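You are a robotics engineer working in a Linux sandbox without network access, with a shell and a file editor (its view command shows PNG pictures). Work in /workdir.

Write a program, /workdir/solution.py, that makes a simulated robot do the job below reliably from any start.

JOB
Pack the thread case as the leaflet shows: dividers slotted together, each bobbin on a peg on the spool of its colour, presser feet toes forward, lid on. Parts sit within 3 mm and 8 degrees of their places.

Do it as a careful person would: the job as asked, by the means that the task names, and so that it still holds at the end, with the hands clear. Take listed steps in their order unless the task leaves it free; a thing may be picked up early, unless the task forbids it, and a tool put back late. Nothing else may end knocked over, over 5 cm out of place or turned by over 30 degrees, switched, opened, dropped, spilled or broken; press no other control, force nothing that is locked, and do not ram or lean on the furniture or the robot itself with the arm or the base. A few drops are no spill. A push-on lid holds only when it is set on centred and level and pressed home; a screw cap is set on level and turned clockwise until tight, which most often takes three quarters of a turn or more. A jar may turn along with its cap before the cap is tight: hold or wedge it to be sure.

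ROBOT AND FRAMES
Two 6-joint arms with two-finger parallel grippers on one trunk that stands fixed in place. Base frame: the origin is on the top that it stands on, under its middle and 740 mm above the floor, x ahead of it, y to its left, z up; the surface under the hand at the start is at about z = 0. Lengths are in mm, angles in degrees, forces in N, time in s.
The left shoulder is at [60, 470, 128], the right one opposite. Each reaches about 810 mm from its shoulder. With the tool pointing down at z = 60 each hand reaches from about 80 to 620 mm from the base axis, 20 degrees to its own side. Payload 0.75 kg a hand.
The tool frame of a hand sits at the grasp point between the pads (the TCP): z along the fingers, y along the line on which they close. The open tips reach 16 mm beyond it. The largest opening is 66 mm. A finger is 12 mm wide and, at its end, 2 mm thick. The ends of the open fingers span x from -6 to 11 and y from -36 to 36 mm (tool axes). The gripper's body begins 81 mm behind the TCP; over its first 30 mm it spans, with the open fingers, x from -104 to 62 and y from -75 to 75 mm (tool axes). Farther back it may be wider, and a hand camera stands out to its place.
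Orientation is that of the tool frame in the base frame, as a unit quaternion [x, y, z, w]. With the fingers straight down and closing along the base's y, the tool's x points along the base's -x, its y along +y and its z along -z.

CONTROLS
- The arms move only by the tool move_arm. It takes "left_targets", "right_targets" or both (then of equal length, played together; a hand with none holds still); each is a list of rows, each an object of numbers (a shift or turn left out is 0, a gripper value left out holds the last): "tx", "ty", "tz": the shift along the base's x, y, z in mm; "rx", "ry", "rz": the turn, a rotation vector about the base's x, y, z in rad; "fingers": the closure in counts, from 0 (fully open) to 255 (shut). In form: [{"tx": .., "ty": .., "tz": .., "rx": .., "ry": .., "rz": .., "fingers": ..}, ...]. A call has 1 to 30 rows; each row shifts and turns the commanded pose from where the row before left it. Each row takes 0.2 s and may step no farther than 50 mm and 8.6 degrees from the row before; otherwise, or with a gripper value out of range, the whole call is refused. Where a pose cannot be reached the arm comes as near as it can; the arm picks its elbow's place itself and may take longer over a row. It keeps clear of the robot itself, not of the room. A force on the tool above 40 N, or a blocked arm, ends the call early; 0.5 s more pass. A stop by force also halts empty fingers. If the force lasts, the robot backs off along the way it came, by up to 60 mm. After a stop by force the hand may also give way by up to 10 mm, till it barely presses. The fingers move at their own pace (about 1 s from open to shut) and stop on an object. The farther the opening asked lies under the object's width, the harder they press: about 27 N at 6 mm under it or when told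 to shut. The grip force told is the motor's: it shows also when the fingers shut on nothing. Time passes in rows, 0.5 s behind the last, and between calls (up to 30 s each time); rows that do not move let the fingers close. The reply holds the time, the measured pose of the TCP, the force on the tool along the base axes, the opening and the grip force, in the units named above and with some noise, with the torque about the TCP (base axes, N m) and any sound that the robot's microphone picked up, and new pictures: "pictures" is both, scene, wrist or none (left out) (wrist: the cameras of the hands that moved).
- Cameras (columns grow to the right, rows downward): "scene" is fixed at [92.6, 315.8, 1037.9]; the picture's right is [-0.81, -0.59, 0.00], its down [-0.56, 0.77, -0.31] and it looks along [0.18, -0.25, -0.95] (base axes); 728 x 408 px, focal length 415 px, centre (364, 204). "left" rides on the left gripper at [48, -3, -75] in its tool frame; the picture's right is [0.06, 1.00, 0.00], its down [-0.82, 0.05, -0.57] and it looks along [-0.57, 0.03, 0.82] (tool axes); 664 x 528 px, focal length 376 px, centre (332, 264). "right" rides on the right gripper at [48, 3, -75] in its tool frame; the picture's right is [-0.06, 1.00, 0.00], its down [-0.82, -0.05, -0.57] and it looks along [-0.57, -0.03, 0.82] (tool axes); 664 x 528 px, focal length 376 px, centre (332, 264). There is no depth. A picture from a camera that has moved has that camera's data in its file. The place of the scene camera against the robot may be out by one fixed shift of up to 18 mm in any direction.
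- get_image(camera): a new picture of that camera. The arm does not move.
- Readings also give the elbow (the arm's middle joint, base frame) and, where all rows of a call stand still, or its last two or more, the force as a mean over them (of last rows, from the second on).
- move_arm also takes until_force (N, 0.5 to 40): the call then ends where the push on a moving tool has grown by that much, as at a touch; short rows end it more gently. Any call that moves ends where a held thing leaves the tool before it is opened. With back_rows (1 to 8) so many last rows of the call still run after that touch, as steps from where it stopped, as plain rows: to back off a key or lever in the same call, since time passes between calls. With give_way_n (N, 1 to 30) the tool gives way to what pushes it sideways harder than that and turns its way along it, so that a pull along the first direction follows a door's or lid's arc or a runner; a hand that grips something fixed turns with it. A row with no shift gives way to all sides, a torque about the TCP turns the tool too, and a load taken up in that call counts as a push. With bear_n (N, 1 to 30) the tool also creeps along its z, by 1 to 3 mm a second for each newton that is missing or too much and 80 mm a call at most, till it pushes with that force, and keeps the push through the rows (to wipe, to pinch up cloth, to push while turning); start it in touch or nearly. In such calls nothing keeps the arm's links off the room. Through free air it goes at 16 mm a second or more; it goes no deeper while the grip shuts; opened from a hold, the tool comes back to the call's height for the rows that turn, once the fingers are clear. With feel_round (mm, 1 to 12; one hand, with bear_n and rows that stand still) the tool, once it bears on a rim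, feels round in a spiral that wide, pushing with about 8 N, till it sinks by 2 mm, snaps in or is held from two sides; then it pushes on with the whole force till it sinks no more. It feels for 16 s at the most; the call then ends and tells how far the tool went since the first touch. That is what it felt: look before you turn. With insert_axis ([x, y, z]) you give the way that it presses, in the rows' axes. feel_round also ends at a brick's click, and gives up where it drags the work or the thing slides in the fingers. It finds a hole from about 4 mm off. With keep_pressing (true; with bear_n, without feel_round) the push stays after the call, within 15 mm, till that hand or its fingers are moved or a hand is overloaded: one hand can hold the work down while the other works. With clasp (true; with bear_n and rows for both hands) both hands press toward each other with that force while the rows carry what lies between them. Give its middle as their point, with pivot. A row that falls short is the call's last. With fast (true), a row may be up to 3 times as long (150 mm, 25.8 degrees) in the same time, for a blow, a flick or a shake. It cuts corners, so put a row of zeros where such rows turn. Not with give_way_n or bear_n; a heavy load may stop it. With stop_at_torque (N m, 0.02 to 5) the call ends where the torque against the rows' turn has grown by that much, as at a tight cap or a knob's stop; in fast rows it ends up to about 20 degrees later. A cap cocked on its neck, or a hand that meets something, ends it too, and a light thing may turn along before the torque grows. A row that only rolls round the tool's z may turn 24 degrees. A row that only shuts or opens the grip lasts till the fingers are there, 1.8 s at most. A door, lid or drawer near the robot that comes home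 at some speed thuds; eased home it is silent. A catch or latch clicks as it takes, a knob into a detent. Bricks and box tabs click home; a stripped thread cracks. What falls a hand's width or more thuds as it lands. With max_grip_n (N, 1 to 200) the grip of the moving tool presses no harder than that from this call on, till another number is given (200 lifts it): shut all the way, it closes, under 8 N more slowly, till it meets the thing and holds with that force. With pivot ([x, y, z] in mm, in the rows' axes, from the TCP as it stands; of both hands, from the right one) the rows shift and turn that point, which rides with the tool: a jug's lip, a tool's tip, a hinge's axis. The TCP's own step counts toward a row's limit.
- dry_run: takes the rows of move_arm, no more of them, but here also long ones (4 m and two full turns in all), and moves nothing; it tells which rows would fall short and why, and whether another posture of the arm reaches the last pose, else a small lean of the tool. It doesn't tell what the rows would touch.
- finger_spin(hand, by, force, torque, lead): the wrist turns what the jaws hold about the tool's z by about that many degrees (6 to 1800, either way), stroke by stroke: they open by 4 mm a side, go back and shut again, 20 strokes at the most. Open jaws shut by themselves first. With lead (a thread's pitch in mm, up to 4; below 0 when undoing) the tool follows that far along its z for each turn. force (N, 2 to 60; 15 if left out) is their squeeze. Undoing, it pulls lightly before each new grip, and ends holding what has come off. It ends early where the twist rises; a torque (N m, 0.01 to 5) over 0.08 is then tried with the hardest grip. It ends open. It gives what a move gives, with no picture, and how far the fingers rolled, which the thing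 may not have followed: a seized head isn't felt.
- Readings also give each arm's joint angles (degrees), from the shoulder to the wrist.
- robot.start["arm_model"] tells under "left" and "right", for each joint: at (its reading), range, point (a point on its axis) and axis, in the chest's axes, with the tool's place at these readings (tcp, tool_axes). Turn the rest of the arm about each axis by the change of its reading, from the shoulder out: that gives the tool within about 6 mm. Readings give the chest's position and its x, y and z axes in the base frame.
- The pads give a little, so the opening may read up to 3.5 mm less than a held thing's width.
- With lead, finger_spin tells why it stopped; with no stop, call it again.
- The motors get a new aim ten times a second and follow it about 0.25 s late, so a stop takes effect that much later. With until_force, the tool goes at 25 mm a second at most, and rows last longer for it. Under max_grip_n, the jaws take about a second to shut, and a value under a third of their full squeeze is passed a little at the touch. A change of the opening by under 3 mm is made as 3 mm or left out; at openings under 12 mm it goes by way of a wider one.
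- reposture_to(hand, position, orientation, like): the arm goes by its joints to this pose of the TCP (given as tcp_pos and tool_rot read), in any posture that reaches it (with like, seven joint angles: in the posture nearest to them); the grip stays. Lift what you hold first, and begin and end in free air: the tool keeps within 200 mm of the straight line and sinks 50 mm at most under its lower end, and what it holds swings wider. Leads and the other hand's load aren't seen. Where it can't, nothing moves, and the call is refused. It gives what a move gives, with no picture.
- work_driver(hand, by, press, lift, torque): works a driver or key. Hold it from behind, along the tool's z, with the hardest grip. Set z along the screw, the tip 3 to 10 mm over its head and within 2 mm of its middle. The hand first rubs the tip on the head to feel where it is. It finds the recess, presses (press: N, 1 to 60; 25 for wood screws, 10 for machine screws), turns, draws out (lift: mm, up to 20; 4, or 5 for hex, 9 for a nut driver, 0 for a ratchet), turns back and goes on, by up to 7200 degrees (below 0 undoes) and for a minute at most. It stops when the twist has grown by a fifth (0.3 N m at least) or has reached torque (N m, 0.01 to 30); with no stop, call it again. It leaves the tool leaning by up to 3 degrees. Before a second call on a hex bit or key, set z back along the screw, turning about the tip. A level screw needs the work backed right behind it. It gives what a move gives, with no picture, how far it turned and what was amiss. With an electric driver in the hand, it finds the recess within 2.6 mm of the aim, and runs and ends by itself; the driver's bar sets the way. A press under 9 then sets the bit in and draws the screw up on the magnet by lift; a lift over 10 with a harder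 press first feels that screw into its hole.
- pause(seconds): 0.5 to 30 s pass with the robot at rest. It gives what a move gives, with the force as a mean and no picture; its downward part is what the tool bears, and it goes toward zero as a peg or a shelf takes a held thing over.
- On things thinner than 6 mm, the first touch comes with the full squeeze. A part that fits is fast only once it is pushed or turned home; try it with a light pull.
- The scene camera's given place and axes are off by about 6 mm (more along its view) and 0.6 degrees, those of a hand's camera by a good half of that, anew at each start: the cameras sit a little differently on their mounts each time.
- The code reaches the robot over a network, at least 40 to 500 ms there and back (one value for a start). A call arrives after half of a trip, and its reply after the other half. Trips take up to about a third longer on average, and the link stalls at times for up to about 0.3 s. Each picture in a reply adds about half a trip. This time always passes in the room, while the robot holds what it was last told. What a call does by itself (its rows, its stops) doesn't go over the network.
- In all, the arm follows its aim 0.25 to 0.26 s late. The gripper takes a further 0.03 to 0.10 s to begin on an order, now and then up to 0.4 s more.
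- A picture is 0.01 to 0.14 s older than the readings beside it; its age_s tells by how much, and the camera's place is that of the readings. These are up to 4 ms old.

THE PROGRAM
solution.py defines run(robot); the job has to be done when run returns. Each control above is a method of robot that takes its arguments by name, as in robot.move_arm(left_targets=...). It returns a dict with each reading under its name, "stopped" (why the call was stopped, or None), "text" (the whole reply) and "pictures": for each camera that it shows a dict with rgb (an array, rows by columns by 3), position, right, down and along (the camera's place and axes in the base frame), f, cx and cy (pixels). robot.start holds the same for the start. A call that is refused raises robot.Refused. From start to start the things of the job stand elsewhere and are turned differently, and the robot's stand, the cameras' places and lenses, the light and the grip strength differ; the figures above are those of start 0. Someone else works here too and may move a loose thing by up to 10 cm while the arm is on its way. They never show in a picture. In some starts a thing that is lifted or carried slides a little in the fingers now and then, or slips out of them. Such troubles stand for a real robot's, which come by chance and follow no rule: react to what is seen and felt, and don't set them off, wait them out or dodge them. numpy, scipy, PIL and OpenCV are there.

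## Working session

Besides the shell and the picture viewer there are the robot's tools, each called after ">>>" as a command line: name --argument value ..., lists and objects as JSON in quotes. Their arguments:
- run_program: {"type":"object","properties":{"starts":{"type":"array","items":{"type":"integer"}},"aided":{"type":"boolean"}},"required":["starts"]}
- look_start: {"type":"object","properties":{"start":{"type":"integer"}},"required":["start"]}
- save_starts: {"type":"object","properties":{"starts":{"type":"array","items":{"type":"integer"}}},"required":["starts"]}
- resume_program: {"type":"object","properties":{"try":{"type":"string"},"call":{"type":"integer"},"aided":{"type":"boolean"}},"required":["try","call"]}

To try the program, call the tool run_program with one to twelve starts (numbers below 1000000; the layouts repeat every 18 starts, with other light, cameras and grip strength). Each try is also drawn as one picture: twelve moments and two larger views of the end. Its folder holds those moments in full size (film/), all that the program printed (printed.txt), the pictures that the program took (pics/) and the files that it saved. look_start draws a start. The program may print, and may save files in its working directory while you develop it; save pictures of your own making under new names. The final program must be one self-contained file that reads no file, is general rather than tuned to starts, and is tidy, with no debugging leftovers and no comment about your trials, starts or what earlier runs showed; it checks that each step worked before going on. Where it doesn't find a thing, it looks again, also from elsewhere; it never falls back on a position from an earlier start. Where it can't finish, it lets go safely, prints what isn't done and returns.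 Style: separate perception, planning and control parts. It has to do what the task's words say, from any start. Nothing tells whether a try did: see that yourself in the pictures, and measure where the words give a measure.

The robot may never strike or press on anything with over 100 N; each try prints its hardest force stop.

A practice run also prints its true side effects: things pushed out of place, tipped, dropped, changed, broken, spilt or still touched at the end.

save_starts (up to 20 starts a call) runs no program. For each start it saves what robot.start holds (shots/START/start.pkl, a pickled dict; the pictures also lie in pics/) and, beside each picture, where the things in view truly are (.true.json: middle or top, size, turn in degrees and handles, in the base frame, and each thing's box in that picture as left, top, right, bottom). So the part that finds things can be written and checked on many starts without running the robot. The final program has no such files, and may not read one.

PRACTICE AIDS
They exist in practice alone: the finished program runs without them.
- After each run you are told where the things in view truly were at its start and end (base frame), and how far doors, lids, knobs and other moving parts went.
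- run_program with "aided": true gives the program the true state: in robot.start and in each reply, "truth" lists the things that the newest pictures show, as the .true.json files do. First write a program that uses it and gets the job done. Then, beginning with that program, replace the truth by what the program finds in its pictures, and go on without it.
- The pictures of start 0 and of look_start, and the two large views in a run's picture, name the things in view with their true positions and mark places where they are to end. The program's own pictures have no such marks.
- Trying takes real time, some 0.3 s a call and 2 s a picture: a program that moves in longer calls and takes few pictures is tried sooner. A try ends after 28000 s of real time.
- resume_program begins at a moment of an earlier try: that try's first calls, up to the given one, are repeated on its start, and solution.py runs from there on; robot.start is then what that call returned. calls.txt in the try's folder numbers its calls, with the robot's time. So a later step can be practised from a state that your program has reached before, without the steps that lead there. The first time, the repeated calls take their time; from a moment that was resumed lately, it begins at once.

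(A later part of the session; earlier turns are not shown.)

```bash
cd /workdir/dev && cat p2_parts.py p3_edges.py
```

```text
# ============================================================================
# The parts of the kit (mm; each frame has its origin under the part's middle)
# ============================================================================

TABLE, PLASTER, PAPER, INK = (165, 158, 138), (165, 161, 150), (218, 212, 196), (132, 125, 110)
WHITE, STEEL, BLACK, GOLD = (207, 204, 192), (192, 187, 174), (48, 48, 46), (172, 128, 45)
RED, TEAL, PURPLE = (162, 45, 47), (44, 124, 116), (108, 65, 128)
YELLOW, BLUE, MIRROR, GLASS = (207, 189, 124), (66, 88, 128), (205, 204, 198), (140, 140, 123)
BEECH, OAK, WALNUT, FELT = (165, 137, 97), (143, 116, 82), (90, 67, 50), (58, 64, 59)

FLOOR, LEDGE, BAY, ROW, WALL = 7.0, 22.0, 67.0, 31.0, 33.5


def darker(colour, share):
    return tuple(np.multiply(colour, share))


def case_shape():
    """The label is on the front wall, at -y."""
    boxes = [((-99.5, 99.5), (-60.5, 60.5), (0, FLOOR), FELT), ((-36, 36), (-69, -68.5), (4, 20), WHITE)]
    for s in (-1, 1):
        for x, y, z in ((107.5, 68.5, (0, LEDGE)), (103.5, 64.5, (LEDGE, 29.5))):
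            boxes += [((-x, x), (s * 60.5, s * y), z, WALNUT), ((s * 99.5, s * x), (-60.5, 60.5), z, WALNUT)]
        for rib in np.array([(-6, -2.9), (2.9, 6)]):
            boxes.append(((s * 99.5, s * 94.7), rib, (FLOOR, 28.5), WALNUT))
            boxes += [(rib + x, (s * 60.5, s * 55.7), (FLOOR, 28.5), WALNUT) for x in (-WALL, WALL)]
    return Shape(boxes)


def leaflet_shape():
    """The leaning board with its pictures; it faces -y."""
    slant = pose(rotation=spin(0, -30))
    boxes = [((-218, 218), (0, 3), (z, z + 40), PAPER, slant) for z in range(0, 320, 40)]
    boxes.append(((-218, 218), (3, 170), (0, 1), darker(PAPER, 0.7)))
    prints = [((-188, -118), (210, 242), FELT), ((-65, 12), (32, 72), darker(INK, 0.7)), ((73, 180), (20, 88), darker(INK, 0.8))]
    prints += [((x - 34, x + 34), (210, 240), INK) for x in (-52, 48, 150)]
    prints += [((x - 33, x + 33), (117, 147), INK) for x in (-153, -52, 48, 150)]
    return Shape(boxes + [(x, (-0.1, 0), z, colour, slant) for x, z, colour in prints])


def rack_shape():
    spans = ((-54, -42.6), (-37.4, -2.6), (2.6, 37.4), (42.6, 54))
    return Shape([((-60, 60), (-56, 56), (0, 10), darker(OAK, 0.75))]
                 + [((x - 6.8, x + 6.8), y, (10, 17.7), darker(OAK, 0.85)) for x in (-42, 42) for y in spans])


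def divider_shape(half, notches, side):
    """A plate with chamfered notches in its upper (side 1) or lower (side -1) half."""
    ends = np.r_[-half, np.add.outer(notches, (-2.6, 2.6)).ravel(), half]
    inward = np.r_[0, np.tile((-1.5, 1.5), len(notches)), 0]
    back, root, neck, mouth = 12 + side * np.array([-12, -0.5, 10.5, 12])
    boxes = [((-half, half), (-2, 2), (back, root), BEECH)]
    boxes += [(x, (-2, 2), z, BEECH) for xs, z in ((ends, (root, neck)), (ends + inward, (neck, mouth))) for x in xs.reshape(-1, 2)]
    return Shape(boxes + [((-1.06, 1.06), (-2, 2), (-1.06, 1.06), BEECH, pose((x, 0, neck), spin(1, 45))) for x in (ends + inward)[1:-1]])


def spool_shape(colour):
    return Shape(cones=[(0, 2, 21.9, 21.9, darker(WHITE, 0.7)), (2, 51, 21.4, 21.4, colour), (51, 56, 21.4, 17.9, colour),
                        (56, 57.95, 13.95, 13.95, WHITE), (57.95, 58, 4.7, 4.7, darker(WHITE, 0.33))])


def peg_shape():
    return Shape(cones=[(0, 2.5, 2.6, 3.5, WHITE), (2.5, 16.1, 3.5, 3.5, WHITE), (16.1, 24.3, 10.5, 10.5, WHITE),
                        (24.3, 36, 2.6, 2.6, WHITE), (36, 38, 2.6, 1.6, WHITE)])


def bobbin_shape(colour):
    return Shape(cones=[(0, 1, 12.5, 12.5, colour), (1, 10, 11.2, 11.2, colour), (10, 10.95, 12.5, 12.5, colour),
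                        (10.95, 11, 3, 3, darker(colour, 0.4))])


def oil_shape():
    return Shape(cones=[(0, 46, 20.8, 20.8, YELLOW), (46, 50.5, 20.8, 18.6, YELLOW), (50.5, 55.4, 18.6, 9.4, YELLOW),
                        (55.4, 63.7, 9.5, 9.5, WHITE), (63.7, 78, 4.3, 2, RED)])


def tin_shape():
    return Shape(cones=[(0, 35.7, 22.8, 22.8, BLUE), (35.7, 45, 23.1, 23.1, MIRROR)])


def block_shape():
    boxes = [((-29.5, 29.5), (-23, 23), (0, 28.2), OAK), ((-26, 26), (-19, 19), (28.2, 28.3), darker(OAK, 0.66))]
    for s in (-1, 1):
        boxes.append(((-29.5, 29.5), (s * 18.9, s * 23), (28.2, 38), OAK))
        boxes += [((s * a, s * b), (-18.9, 18.9), (28.2, 38), OAK) for a, b in ((6.9, 12.1), (25.9, 29.5))]
    return Shape(boxes)


def foot_shape(colour):
    """The toes point along -y."""
    boxes = [((-6, 6), (-1, 18), (0, 3.8), colour), ((-3.85, 3.85), (0, 10.8), (3.8, 23.5), colour)]
    boxes += [((-3.85, 3.85), y, (23.5, 38), colour) for y in ((0, 3.2), (7.6, 10.8))]
    for x in ((-6, -1.1), (1.1, 6)):
        boxes += [(x, (-11, -1), (0, 3.8), colour), (x, (-8, 0), (0, 3.8), colour, pose((0, -11, 0), spin(0, -28)))]
    return Shape(boxes)


class Grip:
    """Where the pads press on a part, along which of its axes they close, and how wide it is there."""

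    def __init__(self, point, axis, width, cost=0.0):
        self.point, self.axis, self.width, self.cost = np.array(point, float), axis, width, cost


class Kind:
    """A sort of part: its shape, its symmetry, the ways it can lie and the ways to hold it.

    Its lips are the heights over its seat at which it may catch. It is captive if the seat holds it on all sides.
    """

    def __init__(self, shape, folds=1, tumbles=(), grips=(), force=15.0, lips=(), captive=False, mass=0.0):
        self.shape, self.grips, self.force, self.lips, self.captive = shape, grips, force, lips, captive
        self.turns = np.array([standing(0, 0, 0, yaw) for yaw in np.arange(0, 360, 15 if shape.round else 360 / folds)])
        self.mark, self.loads, self.rests, self.mass = shape, [[]], [np.eye(4)], mass
        for axis, angle in tumbles:
            turn = spin(axis, angle)
            self.rests.append(pose(np.r_[-(turn @ shape.middle)[:2], -(shape.hull @ turn[2]).min()], turn))
        low, high = shape.hull.min(0), shape.hull.max(0)
        self.sole = np.array([low, (*high[:2], 0)]) * (not shape.round)
        self.skin = lattice(np.c_[low, high], 15) if shape.radius > 50 else shape.hull


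def divider_kind(shape, offsets, lips):
    grips = [Grip((s * x, 0, 14), 1, 4, x / 40) for x in offsets for s in ((-1, 1) if x else (1,))]
    return Kind(shape, 2, [(0, 90), (0, 180)], grips, force=27, lips=lips, captive=True)


def spool_kind(colour):
    return Kind(spool_shape(colour), 1, [(1, 90), (1, 180)], [Grip((0, 0, 38), 1, 43.5), Grip((0, 0, 46), 1, 43.5, 0.6)])


def bobbin_kind(colour):
    grips = [Grip((0, 0, 4), 1, 25), Grip((0, 0, 6.5), 1, 25, 0.5)]
    return Kind(bobbin_shape(colour), 1, [(1, 90)], grips, force=20, lips=[14], captive=True)


def foot_kind(colour):
    grips = [Grip((0, 5.4, z), axis, width, cost) for z, cost in ((20, 0), (27, 0.3), (33, 0.8))
             for axis, width in ((0, 7.7), (1, 10.8))]
    return Kind(foot_shape(colour), 1, [(1, 93), (1, -93), (0, -101), (0, 119)], grips, force=25, lips=[10], captive=True)


POLE = Kind(Shape(cones=[(0, 8, 52, 52, BLACK), (8, 600, 34, 34, BLACK)]))
ARM_BASE = Kind(Shape(cones=[(0, 22, 108, 108, BLACK), (22, 170, 86, 86, BLACK)]))
BACK_WALL = Kind(Shape([((x, x + 200), (186, 260), (0, 600), PLASTER) for x in range(-800, 800, 200)]))
CASE = Kind(case_shape())
LEAFLET = Kind(leaflet_shape())
RACK = Kind(rack_shape(), 2)
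BOBBIN_STRIP = Kind(Shape([((-83, 83), (-25.5, 25.5), (0, 16), darker(OAK, 0.93))]), 2)
PEG_STRIP = Kind(Shape([((-82.5, 82.5), (-25.5, 25.5), (0, 26), OAK)]), 2)
LONG_DIVIDER = divider_kind(divider_shape(98.5, (-WALL, WALL), 1), (0, 18, 55, 78), [23])
SHORT_DIVIDER = divider_kind(divider_shape(59.5, (0,), -1), (16, 25, 42), [23, 11.5])
SPOOLS = {'red': spool_kind(RED), 'teal': spool_kind(TEAL), 'purple': spool_kind(PURPLE)}
BOBBINS = {'red': bobbin_kind(RED), 'teal': bobbin_kind(TEAL), 'purple': bobbin_kind(PURPLE)}
FEET = {'gold': foot_kind(GOLD), 'white': foot_kind(STEEL), 'black': foot_kind(BLACK)}
PEG = Kind(peg_shape(), 1, [(1, 66), (1, 90), (1, 120)], [Grip((0, 0, 23.7), 1, 21)], force=20, lips=[16], captive=True)
OIL = Kind(oil_shape(), 1, [(1, 90)], [Grip((0, 0, 35), 1, 42), Grip((0, 0, 41), 1, 42, 0.6)], force=10)
TIN = Kind(tin_shape(), 1, [(1, 90), (1, 180)], [Grip((0, 0, 32), 1, 46), Grip((0, 0, 39), 1, 46, 0.6)])
BLOCK = Kind(block_shape(), 2, [(0, 90), (1, 90), (0, 180)],
             [Grip((0, 0, 31), 1, 46), Grip((0, 0, 31), 0, 59, 0.4), Grip((0, 0, 34), 0, 59, 0.8)], force=20, lips=[23])
HANDLE = ((-36, 36), (-7.8, 7.8), (73, 97.7), BLACK)
LID = Kind(Shape([((-107.8, 107.8), (-68.6, 68.6), (0, 73), GLASS), HANDLE]), 2, (), [Grip((0, 0, 83), 1, 16)], force=27, lips=[7.5], mass=0.55)
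LID.mark = Shape([HANDLE])

RACK_SLOTS = [standing(0, y, 10) for y in (-40, 0, 40)]
BOBBIN_POSTS = [standing(x, 0, 24) for x in (-58, 0, 58)]
RACK.loads = [[(kind.shape, slot) for kind, slot in zip((SHORT_DIVIDER, SHORT_DIVIDER, LONG_DIVIDER), RACK_SLOTS)]]
BOBBIN_STRIP.loads = [[(kind.shape, BOBBIN_POSTS[i - first]) for i, kind in enumerate(BOBBINS.values())] for first in range(3)]
SEATS = [(RACK, RACK_SLOTS, (LONG_DIVIDER, SHORT_DIVIDER)),
         (BOBBIN_STRIP, BOBBIN_POSTS, tuple(BOBBINS.values())),
         (PEG_STRIP, [standing(x, 0, 10) for x in (-56, 0, 56)], (PEG,))]


# ============================================================================
# Perception: fitting a shape to the edges in a picture
# ============================================================================

def tone_of(colour):
    """Colours are compared as logarithms, in which a change of light is a shift."""
    return np.log(np.maximum(colour, 0) + 14)


class View:
    """One picture, with the part of it that the robot's own fingers leave free."""

    def __init__(self, picture, camera):
        self.camera = camera
        self.rgb = cv2.GaussianBlur(picture['rgb'].astype(np.float32), (0, 0), 0.6)
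        self.f = picture['f']
        self.centre = np.array([picture['cx'], picture['cy']]) - 0.5
        self.free = np.zeros(self.rgb.shape[:2], np.uint8)
        self.free[2:-2, 2:-2] = 1

    def busy(self):
        """From 0 where the picture is plain to 1 where it is full of edges."""
        light = cv2.GaussianBlur(tone_of(self.rgb.mean(2)), (0, 0), 0.7)
        slope = np.minimum(np.hypot(*np.gradient(light)), 0.05)
        return np.clip((cv2.GaussianBlur(slope, (0, 0), 2) - 0.008) / 0.02, 0, 1)

    def project(self, points):
        return points[..., :2] / np.maximum(points[..., 2:], 1e-3) * self.f + self.centre

    def rays(self, pixels):
        flat = (np.asarray(pixels, float) - self.centre) / self.f
        return np.concatenate([flat, np.ones_like(flat[..., :1])], -1)

    def read(self, image, pixels):
        grid = np.asarray(pixels, np.float32).reshape(len(pixels), -1, 2)
        values = cv2.remap(image, grid, None, cv2.INTER_LINEAR, borderMode=cv2.BORDER_REPLICATE)
        return values.reshape(np.shape(pixels)[:-1] + image.shape[2:])

    def tones(self, points):
        """The log colours at which points in the camera's frame show."""
        return tone_of(self.read(self.rgb, self.project(points)))

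    def shows(self, points):
        return (self.read(self.free, self.project(points)) > 0) & (points[..., 2] > 20)

    def across(self, points, tangents):
        """Unit vectors in the picture across the edges through these points."""
        way = unit(self.project(points + 0.1 * tangents) - self.project(points))
        return np.c_[-way[:, 1], way[:, 0]]


def cast_all(bodies, rays):
    """Depth, normal and colour of the first body (shape, pose in the camera) that each ray meets."""
    depth, normal = np.full(len(rays), np.inf), np.zeros((len(rays), 3))
    colour = np.tile(np.array(TABLE, float), (len(rays), 1))
    ways = unit(rays)
    for shape, t in bodies:
        near = np.flatnonzero(np.linalg.norm(np.cross(ways, apply(t, shape.middle)), axis=1) < shape.radius)
        if len(near):
            d, n, c = shape.cast(inverse(t)[:3, 3], rays[near] @ t[:3, :3])
            first = d < depth[near]
            depth[near[first]], normal[near[first]], colour[near[first]] = d[first], n[first] @ t[:3, :3].T, c[first]
    return depth, normal, colour


def shaded(colour, normal, up):
    """Log colour of a surface that is lit from above; a zero normal is the table's."""
    lift = np.where(normal.any(1), normal @ up, 1.0)
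    return tone_of(colour * (0.63 + 0.37 * np.maximum(lift[:, None], -0.3)))


def visible_edges(view, shape, t, others, up, most=320):
    """Points on the shape's visible edges, their tangents, the change of colour across them (zero if it is
    unknown) and the side that is background."""
    spacing = max(3.5 * np.linalg.norm(apply(t, shape.middle)) / view.f, shape.radius / 40)
    points, tangents, _ = shape.edges(inverse(t)[:3, 3], spacing)
    keep = view.shows(apply(t, points))
    if keep.sum() < 3:
        return [points[:0]] * 4
    points, tangents = points[keep], tangents[keep]
    seen, bodies = apply(t, points), [(shape, t)] + others
    keep = cast_all(bodies, seen / seen[:, 2:])[0] > seen[:, 2] - 0.15
    points, tangents, seen = points[keep], tangents[keep], seen[keep]
    pixels, across = view.project(seen), view.across(seen, tangents @ t[:3, :3].T)
    (d0, n0, c0), (d1, n1, c1) = (cast_all(bodies, view.rays(pixels + s * across)) for s in (-1.2, 1.2))
    change = shaded(c1, n1, up) - shaded(c0, n0, up)
    keep = np.flatnonzero((np.linalg.norm(change, axis=1) > 0.1) | (n0.any(1) != n1.any(1)))
    change[(c0 == MIRROR).all(1) | (c1 == MIRROR).all(1)] = 0
    keep = keep[np.unique(np.round(pixels[keep] / 1.5), axis=0, return_index=True)[1]]
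    keep = np.sort(keep)[np.linspace(0, len(keep) - 1, min(most, len(keep))).astype(int)]
    return points[keep], tangents[keep], change[keep], (1.0 * (d1 > 1.02 * d0) - (d0 > 1.02 * d1))[keep]


def edge_candidates(view, pixels, across, change, reach):
    """For each point, where edges cross its normal and how much each looks like the expected one."""
    offsets = np.arange(-reach - 3, reach + 4)
    along = np.c_[across[:, 1], -across[:, 0]]
    lines = pixels[:, None] + offsets[:, None] * across[:, None]
    profile = sum(view.read(view.rgb, lines + s * along[:, None]) for s in (-1.3, 0, 1.3)) / 3
    slope = np.linalg.norm(profile[:, 3:-1] - profile[:, 1:-3], axis=2)
    before, here, after = slope[:, :-2], slope[:, 1:-1], slope[:, 2:]
    where = offsets[3:-3] + 0.5 * (after - before) / np.maximum(2 * here - before - after, 1e-3)
    logs = tone_of(profile)
    step = logs[:, 5:-1] - logs[:, 1:-5]
    light, wanted_light = step.mean(2), change.mean(1)[:, None]
    hue, wanted_hue = step - light[..., None], (change - wanted_light)[:, None]
    misfit = ((light - wanted_light) / (0.15 + 0.5 * np.abs(wanted_light))) ** 2 \
        + ((hue - wanted_hue) ** 2).sum(2) / (0.07 + 0.45 * np.linalg.norm(wanted_hue, axis=2)) ** 2
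    size = (step ** 2).sum(2)
    weight = size / (size + 0.08 ** 2) * (0.12 + 0.88 * np.exp(-misfit / 2 * change.any(1)[:, None]))
    weight *= (here >= before) & (here > after) & (view.read(view.free, lines[:, 3:-3]) > 0)
    best = np.argsort(-weight, axis=1)[:, :2 + reach // 5]
    weight = np.take_along_axis(weight, best, 1)
    return np.where(weight > 0, np.take_along_axis(where, best, 1), 1e3), weight


def edge_slopes(view, t, points, across):
    """How far each edge point moves across its edge, in pixels, for a step of the body."""
    seen = apply(t, points)
    pull = np.c_[across, -(across * seen[:, :2]).sum(1) / seen[:, 2]] * view.f / seen[:, 2:] @ t[:3, :3]
    return np.c_[pull, np.cross(points, pull) * np.pi / 180]


def align_edges(slopes, where, weight, mean, cov, spread):
    """The most likely step of the body, from many starts within a spread (pixels); with its information and match."""
    stray, worth = 0.1, 0.2
    firm = np.linalg.inv(cov)

    def closeness(steps, width):
        return weight * np.exp(-0.5 * ((where - (steps @ slopes.T)[..., None]) / width) ** 2)

    def merit(steps, width):
        return (np.log1p(closeness(steps, width).max(2) / stray).sum(1) * worth
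                - 0.5 * np.einsum('hi,ij,hj->h', steps - mean, firm, steps - mean))

    steps, widths = np.zeros((1, len(mean))), [1.5, 1.0, 0.7, 0.7]
    if spread > 1.5:
        wide = max(spread / 3.5, 1.5)
        scatter = np.linalg.inv(firm + slopes.T @ slopes / len(slopes) / spread ** 2)
        tries = 1.3 * np.random.default_rng(0).normal(size=(400, len(mean))) @ np.linalg.cholesky(scatter).T
        steps = np.vstack([steps, tries[np.argsort(-merit(tries, wide))[:20]]])
        widths = list(np.geomspace(wide, 0.8, 9))
    for width in widths:
        share = closeness(steps, width)
        share /= share.sum(2, keepdims=True) + stray
        gain = worth / (0.6 * width) ** 2
        information = gain * (slopes.T * share.sum(2)[:, None]) @ slopes
        pull = gain * (share * where).sum(2) @ slopes
        steps = np.linalg.solve(information + firm, (pull + firm @ mean)[..., None])[..., 0]
    best = merit(steps, 0.9).argmax()
    return steps[best], information[best], pull[best], closeness(steps[best:best + 1], 1.0).max(2).mean()


class Fit:
    """A body's pose in the camera, what the picture alone tells about a step from it, and the match."""

    def __init__(self, t, information, pull, match, count):
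        self.pose, self.information, self.pull, self.match, self.count = t, information, pull, match, count
        self.support = (match + 0.02) * count ** 0.6


def fit_edges(view, edges_at, guess, cov):
    """Fits a body to the picture. edges_at(pose) gives its visible edges, cov the guess's doubt.

    Blur makes an outline swell or shrink all round. That is fitted along, so that it is not taken for nearness.
    """
    t, cov = guess, linalg.block_diag(cov + np.eye(6) * 1e-4, 0.5 ** 2)
    for attempt in range(5):
        points, tangents, change, outward = edges_at(t)
        if len(points) < 8:
            return None
        seen = apply(t, points)
        across = view.across(seen, tangents @ t[:3, :3].T)
        slopes = np.c_[edge_slopes(view, t, points, across), outward]
        if attempt == 0:
            spread = np.sqrt(np.percentile(np.einsum('ni,ij,nj->n', slopes, cov, slopes), 80))
        where, weight = edge_candidates(view, view.project(seen), across, change, int(min(3 * spread + 4, 70)))
        step, information, pull, match = align_edges(slopes, where, weight, np.r_[step_of(inverse(t) @ guess), 0], cov, spread)
        t = t @ nudge(step[:6])
        moved = np.abs(slopes @ step).max()
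        if moved < 2.5 and spread < 5:
            break
        spread = spread / 2.5 if spread > 5 else min(spread, moved) / 3
    swell = information[:6, 6] / (information[6, 6] + 1 / cov[6, 6])
    information, pull = information[:6, :6] - np.outer(swell, information[6, :6]), pull[:6] - swell * pull[6]
    return Fit(t, information, pull - information @ step[:6], match, len(points))


def finger_outline(gap, side):
    """Corners of one finger's outline in the tool frame: outer edge, tip, inner edge."""
    corners = np.array([(12.87, 19.14, -23.45), (4.93, 1.5, 16), (4.93, 0, 16), (-4.93, 0, 16), (-26.6, 6, -43.45)])
    return (corners + (0, gap / 2, 0)) * (1, side, 1)


def hide_fingers(view, mount, gap):
    """Takes the fingers out of the view's free part."""
    hidden = np.zeros_like(view.free)
    for side in (-1, 1):
        c = view.project(apply(inverse(mount), finger_outline(gap, side)))
        outer, inner = c[1] + unit(c[0] - c[1]) * 900, c[3] + unit(c[4] - c[3]) * 900
        outline = [c[1], c[2], c[3], inner, (outer[0], inner[1]), outer]
        cv2.fillPoly(hidden, [np.round(outline).astype(np.int32)], 1)
        if gap < 36:
            base = view.project(apply(inverse(mount), [(30, side * (gap / 2 + 9), -48), (30, side * 99, -48)]))
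            cv2.fillPoly(hidden, [np.round([base[0], base[1], (base[1, 0], 999), (base[0, 0], 999)]).astype(np.int32)], 1)
    view.free[cv2.dilate(hidden, np.ones((7, 7), np.uint8)) > 0] = 0


def finger_edges(gap):
    """The fingers' outline, in the form of visible_edges."""
    points, tangents = [], []
    for side in (-1, 1):
        c = finger_outline(gap, side)
        for a, b, shares in ((c[0], c[1], (0.3, 0.96, 24)), (c[2], c[3], (0.12, 0.88, 12)), (c[3], c[4], (0.04, 0.8, 24))):
            points += list(a + np.linspace(*shares)[:, None] * (b - a))
            tangents += [unit(b - a) * side] * shares[2]
    return np.array(points), np.array(tangents), np.full((len(points), 3), 1.3), np.zeros(len(points))
```

```bash
cd /workdir/dev && cat p5_search.py p4_belief.py
```

```text
# ============================================================================
# Perception: finding a shape by its colours
# ============================================================================

PLAIN = tone_of(TABLE)
AREA = (-40, 740), (-620, 640)
BALANCE_GRID = 12
SPOKES = np.array([(0, 0, 0), (0.7, 0, 0), (-0.7, 0, 0), (0, 0.7, 0), (0, -0.7, 0)])


def likeness(seen, expected):
    """Near 1 where a log colour can be the expected surface in some light, near 0 where it cannot."""
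    off, tint = seen - expected, expected - expected.mean(-1, keepdims=True)
    light, rich = off.mean(-1), np.linalg.norm(tint, axis=-1)
    along = (off * tint).sum(-1) / (rich + 1e-6)
    across = np.maximum((off ** 2).sum(-1) - 3 * light ** 2 - along ** 2, 0)
    dim = np.maximum(PLAIN.mean() - expected.mean(-1), 0)
    misfit = ((light / (0.25 + 0.15 * dim + 0.15 * rich)) ** 2 + (along / (0.04 + 0.05 * dim + 0.3 * rich)) ** 2
              + across / (0.03 + 0.05 * dim + 0.12 * rich) ** 2)
    return 1 / (1 + misfit / 4) ** 2


def balance(view, bodies, up, pixels):
    """Takes out exposure, colour cast and uneven light, going by the most common difference from the model."""
    _, normal, colour = cast_all(bodies, view.rays(pixels))
    off = tone_of(view.read(view.rgb, pixels)) - shaded(colour, normal, up)
    trust, cast = (colour.mean(1) / 150) ** 2, np.zeros(3)
    for width in (0.4, 0.3, 0.2, 0.15, 0.12, 0.1):
        weight = trust * np.exp(-((off - cast) ** 2).sum(1) / (2 * width ** 2))
        cast = weight @ off / (weight.sum() + 1)
    off -= cast
    weight = ~normal.any(1) * np.exp(-(off.mean(1) / 0.25) ** 2 - (off.std(1) / 0.04) ** 2)
    field = np.zeros((*view.free[::BALANCE_GRID, ::BALANCE_GRID].shape, 4), np.float32)
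    field[tuple((pixels[:, ::-1] / BALANCE_GRID).astype(int).T)] = weight[:, None] * np.c_[off, np.ones(len(off))]
    field = cv2.GaussianBlur(field, (0, 0), 3.5)
    field = cv2.resize(field[..., :3] / (field[..., 3:] + 0.05), view.free.shape[::-1])
    view.rgb = view.rgb * np.exp(-1.09 * (cast + field)).astype(np.float32)


class Stencil:
    """How a group of bodies (shape, pose in the group) should look: points on and around it, with their colours."""

    def __init__(self, view, group, t, up, others=(), count=350):
        bodies = [(shape, t @ local) for shape, local in group]
        corners = view.project(np.vstack([apply(at, shape.hull) for shape, at in bodies]))
        low, high = np.clip(corners.min(0), -200, 900), np.clip(corners.max(0), -200, 900)
        step = max(np.sqrt(np.prod(high - low) / count), 0.9)
        grid = np.stack(np.meshgrid(*(np.arange(a - 3 * step, b + 3 * step, step) for a, b in zip(low, high))), -1)
        rays = view.rays(grid.reshape(-1, 2))
        depth, normal, colour = cast_all(bodies, rays)
        away, nearest = ndimage.distance_transform_edt(np.isinf(depth).reshape(grid.shape[:2]), return_indices=True)
        away, nearest = away.ravel(), np.ravel_multi_index(np.maximum(nearest, 0), grid.shape[:2]).ravel()
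        behind, facing, backdrop = cast_all(others, rays)
        keep = ((away == 0) | ((away * step > 1.3) & (away < 3))) & (behind > depth[nearest] - 1)
        self.view, self.inside = view, away[keep] == 0
        self.points = apply(inverse(t), rays[keep] * depth[nearest[keep], None])
        self.tones = shaded(colour, normal, up)[nearest[keep]]
        self.backdrop = shaded(backdrop, facing, up)[keep]
        _, which, counts = np.unique(colour[nearest[keep]].sum(1), return_inverse=True, return_counts=True)
        self.contrast = 1 - likeness(self.tones, self.backdrop)
        self.weight = (0.1 + self.contrast) / np.sqrt(counts[which] + 10)
        self.size = step * np.sqrt((away == 0).sum())
        self.open = self.inside.sum() / max((away == 0).sum(), 1)
        self.near = np.linalg.norm(t[:3, 3]) < 300
        self.pale = 1 - self.contrast[self.inside].sum() / max(self.inside.sum(), 1)
        index, n = np.where(keep, np.cumsum(keep) - 1, -1).reshape(grid.shape[:2]), 1 + (step < 1.5)
        pairs = np.c_[[index[n:].ravel(), index[:-n].ravel()], [index[:, n:].ravel(), index[:, :-n].ravel()]]
        self.pairs = pairs[:, pairs.min(0) >= 0]
        self.breaks = np.linalg.norm(np.subtract(*normal[keep][self.pairs]), axis=1) > 0.7

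    def figure(self, tones, shown):
        """How much more the light changes between neighbouring points across an edge than between others."""
        light, both = tones.mean(2), shown[:, self.pairs[0]] & shown[:, self.pairs[1]]
        change = (light[:, self.pairs[0]] - light[:, self.pairs[1]]) ** 2
        change /= change + 0.07 ** 2
        across, along = ((change * which).sum(1) / (which.sum(1) + 3) for which in (both & self.breaks, both & ~self.breaks))
        return across - along

    def shadow(self, tones, shown):
        """How much the gripper's shadow dims the surroundings."""
        dimming = (tones - self.backdrop).mean(2)
        trust = likeness(tones - np.clip(dimming, -0.5, 0)[..., None], self.backdrop) * np.exp(2 * (self.backdrop - PLAIN).mean(1))
        trust *= shown & ~self.inside
        return np.clip((trust * dimming).sum(1) / (trust.sum(1) + 3), -0.6, 0)

    def scores(self, poses):
        """For each pose in the camera: the match (1 at best, 0 or less for none), and how much the view counts."""
        if self.inside.sum() < 4:
            return np.zeros((2, len(poses)))
        seen = self.points @ poses[:, :3, :3].transpose(0, 2, 1) + poses[:, None, :3, 3]
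        tones, shown = self.view.tones(seen), self.view.shows(seen)
        if self.near:
            tones = tones - self.shadow(tones, shown)[:, None, None]
        alike, plain = likeness(tones, self.tones), likeness(tones, self.backdrop)
        inner, outer = shown * self.weight * self.inside, shown * self.weight * ~self.inside
        match = (inner * (alike - np.maximum(plain, 0.15))).sum(1) / (inner @ np.minimum(self.contrast, 0.85) + 1e-3)
        spill = (outer * np.maximum(alike - plain, 0)).sum(1) / (outer @ self.contrast + 1e-3)
        share = self.open * (shown & self.inside).sum(1) / self.inside.sum()
        match -= 1.2 * spill
        if self.pale > 0.35:
            match = 0.5 * match + self.figure(tones, shown)
        return np.array([match, share ** 2 * min(self.size, 40)])


def favour(view, shape, old, new, up, others):
    """Compares two poses of a body where their outlines differ: from -1 if the colours speak for the old, to 1 for the new.

    Gives None if they look the same.
    """
    corners = view.project(np.vstack([apply(t, shape.hull) for t in (old, new)]))
    low, high = np.maximum(corners.min(0), 0), np.minimum(corners.max(0), view.free.shape[::-1])
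    step = max(np.sqrt(abs(np.prod(high - low)) / 20000), 1.2)
    grid = np.stack(np.meshgrid(*(np.arange(a, max(a, b) + step, step) for a, b in zip(low, high))), -1)
    rays = view.rays(grid.reshape(-1, 2))
    casts = [cast_all([(shape, t)], rays) for t in (old, new)]
    masks = [np.isfinite(depth).reshape(grid.shape[:2]) for depth, _, _ in casts]
    votes = []
    for (depth, normal, colour), own, other, sign in zip(casts, masks, masks[::-1], (-1, 1)):
        only = (own & ~ndimage.binary_dilation(other)).ravel() & view.shows(100 * rays)
        if only.any():
            behind, facing, backdrop = cast_all(others, rays[only])
            tones = view.tones(rays[only])
            vote = likeness(tones, shaded(colour, normal, up)[only]) - np.maximum(likeness(tones, shaded(backdrop, facing, up)), 0.25)
            votes += list(sign * vote[behind > depth[only] - 1])
    return np.mean(votes) if len(votes) >= 12 else None


def uncovered(view, bodies):
    """The free part of a view in which none of the bodies (shape, pose in the camera) shows."""
    covered = np.zeros_like(view.free)
    for shape, t in bodies:
        for solid in shape.solids:
            seen = apply(t, solid)
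            if (seen[:, 2] > 20).sum() > 2:
                cv2.fillConvexPoly(covered, cv2.convexHull(view.project(seen[seen[:, 2] > 20]).astype(np.int32)), 1)
    return view.free * (1 - cv2.dilate(covered, np.ones((9, 9), np.uint8)))


def spots(views, mark, count, allowed, solid, clear):
    """Where on the table (x, y) the colours of a shape gather or something breaks the plain, the strongest places first.

    Solid bodies hide what is behind them; clear ones only add their edges.
    """
    radius = np.linalg.norm(np.ptp(mark.hull[:, :2], axis=0)) / 2
    cell, height = max(3.0, radius / 10), 0.75 * mark.middle[2] + 0.25 * mark.height
    grid = np.stack(np.meshgrid(np.arange(*AREA[0], cell), np.arange(*AREA[1], cell), height), -1)[:, :, 0]
    colours = tone_of(0.9 * np.unique(mark.colours, axis=0))
    total, looks = np.zeros(grid.shape[:2]), np.full(grid.shape[:2], 0.3)
    for view, table in views:
        seen = apply(table, grid)
        pixels = view.project(seen)
        open_, bare = (view.read(uncovered(view, [(shape, table @ t) for shape, t in bodies]), pixels) for bodies in (solid, clear))
        shown = (open_ > 0) & (seen[..., 2] > 20)
        tones, busy = view.tones(seen)[shown], (bare * view.read(view.busy, pixels))[shown]
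        best = np.max([likeness(tones, tone) for tone in colours], 0)
        total[shown] += np.maximum(best - likeness(tones, PLAIN), 0) + best * busy
        looks += shown
    strength = total / looks * allowed(grid)
    strength = ndimage.gaussian_filter(strength, radius / cell / 2.5)
    around = [np.roll(strength, np.round(1.5 * radius / cell * np.array([np.cos(a), np.sin(a)])).astype(int), (0, 1))
              for a in np.arange(8) * np.pi / 4]
    peaks = (strength == ndimage.maximum_filter(strength, int(radius / cell) | 1)) & (strength > 0.01)
    strength = strength - np.sort(around, 0)[-3:].mean(0)
    return grid[peaks][np.argsort(-strength[peaks])[:count], :2]


class Match:
    """How well a group of bodies fits the colours at a pose on the table, how much that counts, and in which views."""

    def __init__(self, score, weight, t, views):
        self.score, self.weight, self.pose, self.views = score, weight, t, views


def slide(view, table, group, start, reach, yaws, others):
    """The best match of a group in a view, shifted from a pose on the table and turned near one of the yaws."""
    radius = max(np.linalg.norm(apply(local, shape.hull)[:, :2], axis=1).max() for shape, local in group)
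    others = [(shape, table @ t) for shape, t in others]

    def refine(t, rounds, count, among):
        stencil = Stencil(view, group, table @ t, table[:3, 2], among, count)
        for span, ticks, turn in rounds:
            poses = t @ planar_steps(span, ticks, turn)
            match, weight = stencil.scores(table @ poses)
            best = np.argmax((match + 0.2) * (weight / (weight.max() + 1e-6)) ** 0.25)
            t = poses[best]
        return Match(match[best], weight[best], t, [(view, table)])

    if not reach:
        return refine(start, [(1.5, 5, 0)], 900, others)
    fine = np.clip(radius / 6, 2.5, 14)
    turn = 0 if len(group) == 1 and group[0][0].round and tilt_of(group[0][1]) < 1 else 7
    coarse = [(reach, int(reach / fine) * 2 + 3, 0), (fine / 2, 3, turn)]
    found = sorted((refine(start @ standing(0, 0, 0, yaw), coarse, 80 + 2 * radius, ()) for yaw in yaws), key=lambda m: -m.score)
    found = [refine(match.pose, [(fine / share, 3, turn * 2 / share) for share in (2, 3, 5)], 400, ()) for match in found[:3]]
    return max((refine(match.pose, [(fine / 8, 3, turn / 4)], 400, others) for match in found), key=lambda m: m.score)


@functools.lru_cache(200)
def planar_steps(span, ticks, turn):
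    shifts = np.linspace(-span, span, ticks)
    return np.array([standing(x, y, 0, yaw) for yaw in np.unique([-turn, 0, turn]) for x in shifts for y in shifts])


def sight(views, group, start, reach, yaws, others):
    """Slides a group in the views that show the place best. Gives their common match, with the pose in the best one."""
    shape, local = group[0]
    middle = apply(start @ local, shape.middle)

    def worth(view, table):
        seen = apply(table, middle + (shape.radius + 5) * SPOKES)
        blocked = cast_all([(other, table @ t) for other, t in others], seen / seen[:, 2:])[0] < seen[:, 2] - 25
        return (view.shows(seen) & ~blocked).mean() ** 3 * view.f / np.linalg.norm(seen[0])

    worths = [worth(*view) for view in views]
    views = [views[i] for i in np.argsort(worths)[::-1][:4] if worths[i] > 0.02]
    if not views:
        return Match(-1, 0, start, [])
    found = [slide(*views[0], group, start, reach, yaws, others)]
    if found[0].score > 0 or found[0].weight < 3:
        found += [slide(*view, group, found[0].pose, min(reach, 3), [0], others) for view in views[1:]]
    weight = sum(match.weight for match in found)
    return Match(sum(match.score * match.weight for match in found) / (weight + 3), weight, found[0].pose, views)


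def outline_match(match, shape, rest, others):
    """How well a shape's edges fit the best views of a colour match."""
    scores = []
    for view, table in match.views[:2]:
        among = [(other, table @ t) for other, t in others]
        spread = carry_step(inverse(rest)) * (2.5, 2.5, 0.5, 0.5, 0.5, 4)
        fit = fit_edges(view, lambda t: visible_edges(view, shape, t, among, table[:3, 2]), table @ match.pose @ rest, spread @ spread.T)
        scores.append(fit.match * fit.count / (fit.count + 8) if fit else 0)
    return np.mean(scores)


# ============================================================================
# Perception: one Kalman filter over the arms' errors, the cameras and all things
# ============================================================================

class Frame:
    """A pose in a parent frame (None is the base), whose doubt the filter keeps."""

    scale = None

    def __init__(self, parent, local):
        self.parent, self.local = parent, local

    def link(self):
        """The pose in the parent, and how it steps with this frame's unknowns."""
        return self.local, np.eye(6)

    def correct(self, step):
        self.local = self.local @ nudge(step)

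    @property
    def pose(self):
        return self.local if self.parent is None else self.parent.pose @ self.local


class Tool(Frame):
    """Where the fingers truly are: the motors' readings with fixed, load-bound and passing errors."""

    FIXED = (0.6, 0.5, 0.6, 1.5, 2.5, 2.5)
    SAG = (0.001, 0.03, 0.05, 0.3, 0.4, 0.001)
    PASSING = np.array([0.05, 0.06, 0.08, 0.1, 0.1, 0.1])
    DRIFT = 0.015
    DOUBT = np.r_[FIXED, SAG, PASSING, 1, 0.5, 1]

    def __init__(self, linkage, q):
        self.parent, self.linkage, self.q = None, linkage, q
        self.errors = np.r_[np.zeros(18), 3, 0, 0]
        self.correct(0)

    def error_at(self, q):
        return self.errors[:6] + self.errors[6:12] * self.linkage.loads(q) + self.errors[12:18]

    def pose_at(self, q):
        return self.linkage.tool(q + self.error_at(q)) @ pose(self.errors[18:])

    def angles(self, tools):
        """The readings at which the fingers are truly at these poses."""
        q = self.linkage.angles(tools @ pose(-self.errors[18:]))
        return q - self.error_at(q - self.errors[:6] if q.ndim == 1 else self.q)

    def link(self):
        joints = np.kron(np.eye(2), self.local[:3, :3].T) @ self.linkage.slopes(self.q + self.error_at(self.q))
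        return self.local, np.hstack([joints, joints * self.linkage.loads(self.q), joints, np.eye(6, 3)])

    def correct(self, step):
        self.errors = self.errors + step
        self.local = self.pose_at(self.q)


class Scale:
    """By how many percent a sort of thing looks larger than its model, about a point in it."""

    def __init__(self, centre):
        self.centre, self.excess = centre, 0.0

    def correct(self, step):
        self.excess += step[0]


class Belief:
    """The joint doubt about all frames."""

    PICTURE_FLOOR = np.diag([0.12, 0.12, 0.2, 0.12, 0.12, 0.08]) ** 2

    def __init__(self):
        self.cov, self.slots = np.zeros((0, 0)), {}

    def add(self, frame, doubt):
        n = len(self.cov)
        self.slots[frame] = slice(n, n + len(doubt))
        self.cov = np.pad(self.cov, (0, len(doubt)))
        self.loosen(frame, doubt)
        return frame

    def remove(self, frame):
        gone = self.slots.pop(frame)
        self.cov = np.delete(np.delete(self.cov, gone, 0), gone, 1)
        size = gone.stop - gone.start
        self.slots = {other: slice(slot.start - size, slot.stop - size) if slot.start > gone.start else slot
                      for other, slot in self.slots.items()}

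    def loosen(self, frame, doubt, about=None):
        """Adds doubt, along the frame's own axes or along those of a pose in it."""
        slot, turn = self.slots[frame], np.eye(len(doubt)) if about is None else carry_step(about)
        self.cov[slot, slot] += turn @ np.diag(np.square(doubt)) @ turn.T

    def in_base(self, frame):
        if frame is None:
            return np.eye(4), np.zeros((6, len(self.cov)))
        (t, slopes), (local, own) = self.in_base(frame.parent), frame.link()
        slopes = carry_step(inverse(local)) @ slopes
        slopes[:, self.slots[frame]] += own
        return t @ local, slopes

    def between(self, a, b):
        """The pose of b in a, and how it steps with all unknowns."""
        (ta, slopes_a), (tb, slopes_b) = self.in_base(a), self.in_base(b)
        t = inverse(ta) @ tb
        return t, slopes_b - carry_step(inverse(t)) @ slopes_a

    def apparent(self, a, b):
        """The same, as it seems to a camera at a: what looks larger seems nearer."""
        t, slopes = self.between(a, b)
        if b.scale:
            ray = apply(t, b.scale.centre) / 100
            slopes[:3, self.slots[b.scale]] -= (ray @ t[:3, :3])[:, None]
            t = pose(-ray * b.scale.excess) @ t
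        return t, slopes

    def guess(self, a, b):
        t, slopes = self.apparent(a, b)
        return t, slopes @ self.cov @ slopes.T

    def observe(self, a, b, fit):
        """Takes in a measured pose of b in a."""
        blur = np.linalg.inv(np.eye(6) + fit.information @ self.PICTURE_FLOOR)
        information, pull = blur @ fit.information, blur @ fit.pull
        total = np.zeros(len(self.cov))
        for _ in range(3):
            t, slopes = self.apparent(a, b)
            shared = self.cov @ slopes.T
            gain = shared @ np.linalg.inv(np.eye(6) + information @ slopes @ shared)
            step = gain @ (pull - information @ (step_of(inverse(fit.pose) @ t) - slopes @ total)) - total
            total += step
            for frame, slot in self.slots.items():
                frame.correct(step[slot])
        self.cov -= gain @ information @ shared.T
        self.cov = (self.cov + self.cov.T) / 2

    def attach(self, frame, parent):
        """Hangs a frame on a new parent, right where it is."""
        t, slopes = self.between(parent, frame)
        slot, shared = self.slots[frame], slopes @ self.cov
        self.cov[slot], self.cov[:, slot] = shared, shared.T
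        self.cov[slot, slot] = shared @ slopes.T
        frame.parent, frame.local = parent, t

    def turn(self, frame, by):
        """Describes the same body by another frame, which lies at a pose in the old one."""
        slot, carry = self.slots[frame], carry_step(inverse(by))
        self.cov[slot] = carry @ self.cov[slot]
        self.cov[:, slot] = self.cov[:, slot] @ carry.T
        frame.local = frame.local @ by

    def put(self, frame, parent, local, doubt, about=None):
        """Forgets what was known of a frame and sets it at a pose in a parent."""
        if frame in self.slots:
            self.remove(frame)
        frame.parent, frame.local = parent, local
        self.loosen(self.add(frame, np.zeros(6)), doubt, about)

    def moved(self, tool, q):
        """New readings: the passing errors fade with the way that each joint went."""
        kept = np.exp(-np.abs(q - tool.q) / 4 - 0.3 * (np.abs(q - tool.q).max() > 0.15))
        rows = np.arange(len(self.cov))[self.slots[tool]][12:18]
        self.cov[rows] *= kept[:, None]
        self.cov[:, rows] *= kept
        self.cov[rows, rows] += (1 - kept ** 2) * tool.PASSING ** 2
        self.cov[rows - 12, rows - 12] += tool.DRIFT ** 2 * np.abs(q - tool.q)
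        tool.q = q
        tool.correct(np.r_[np.zeros(12), (kept - 1) * tool.errors[12:18], np.zeros(3)])
```

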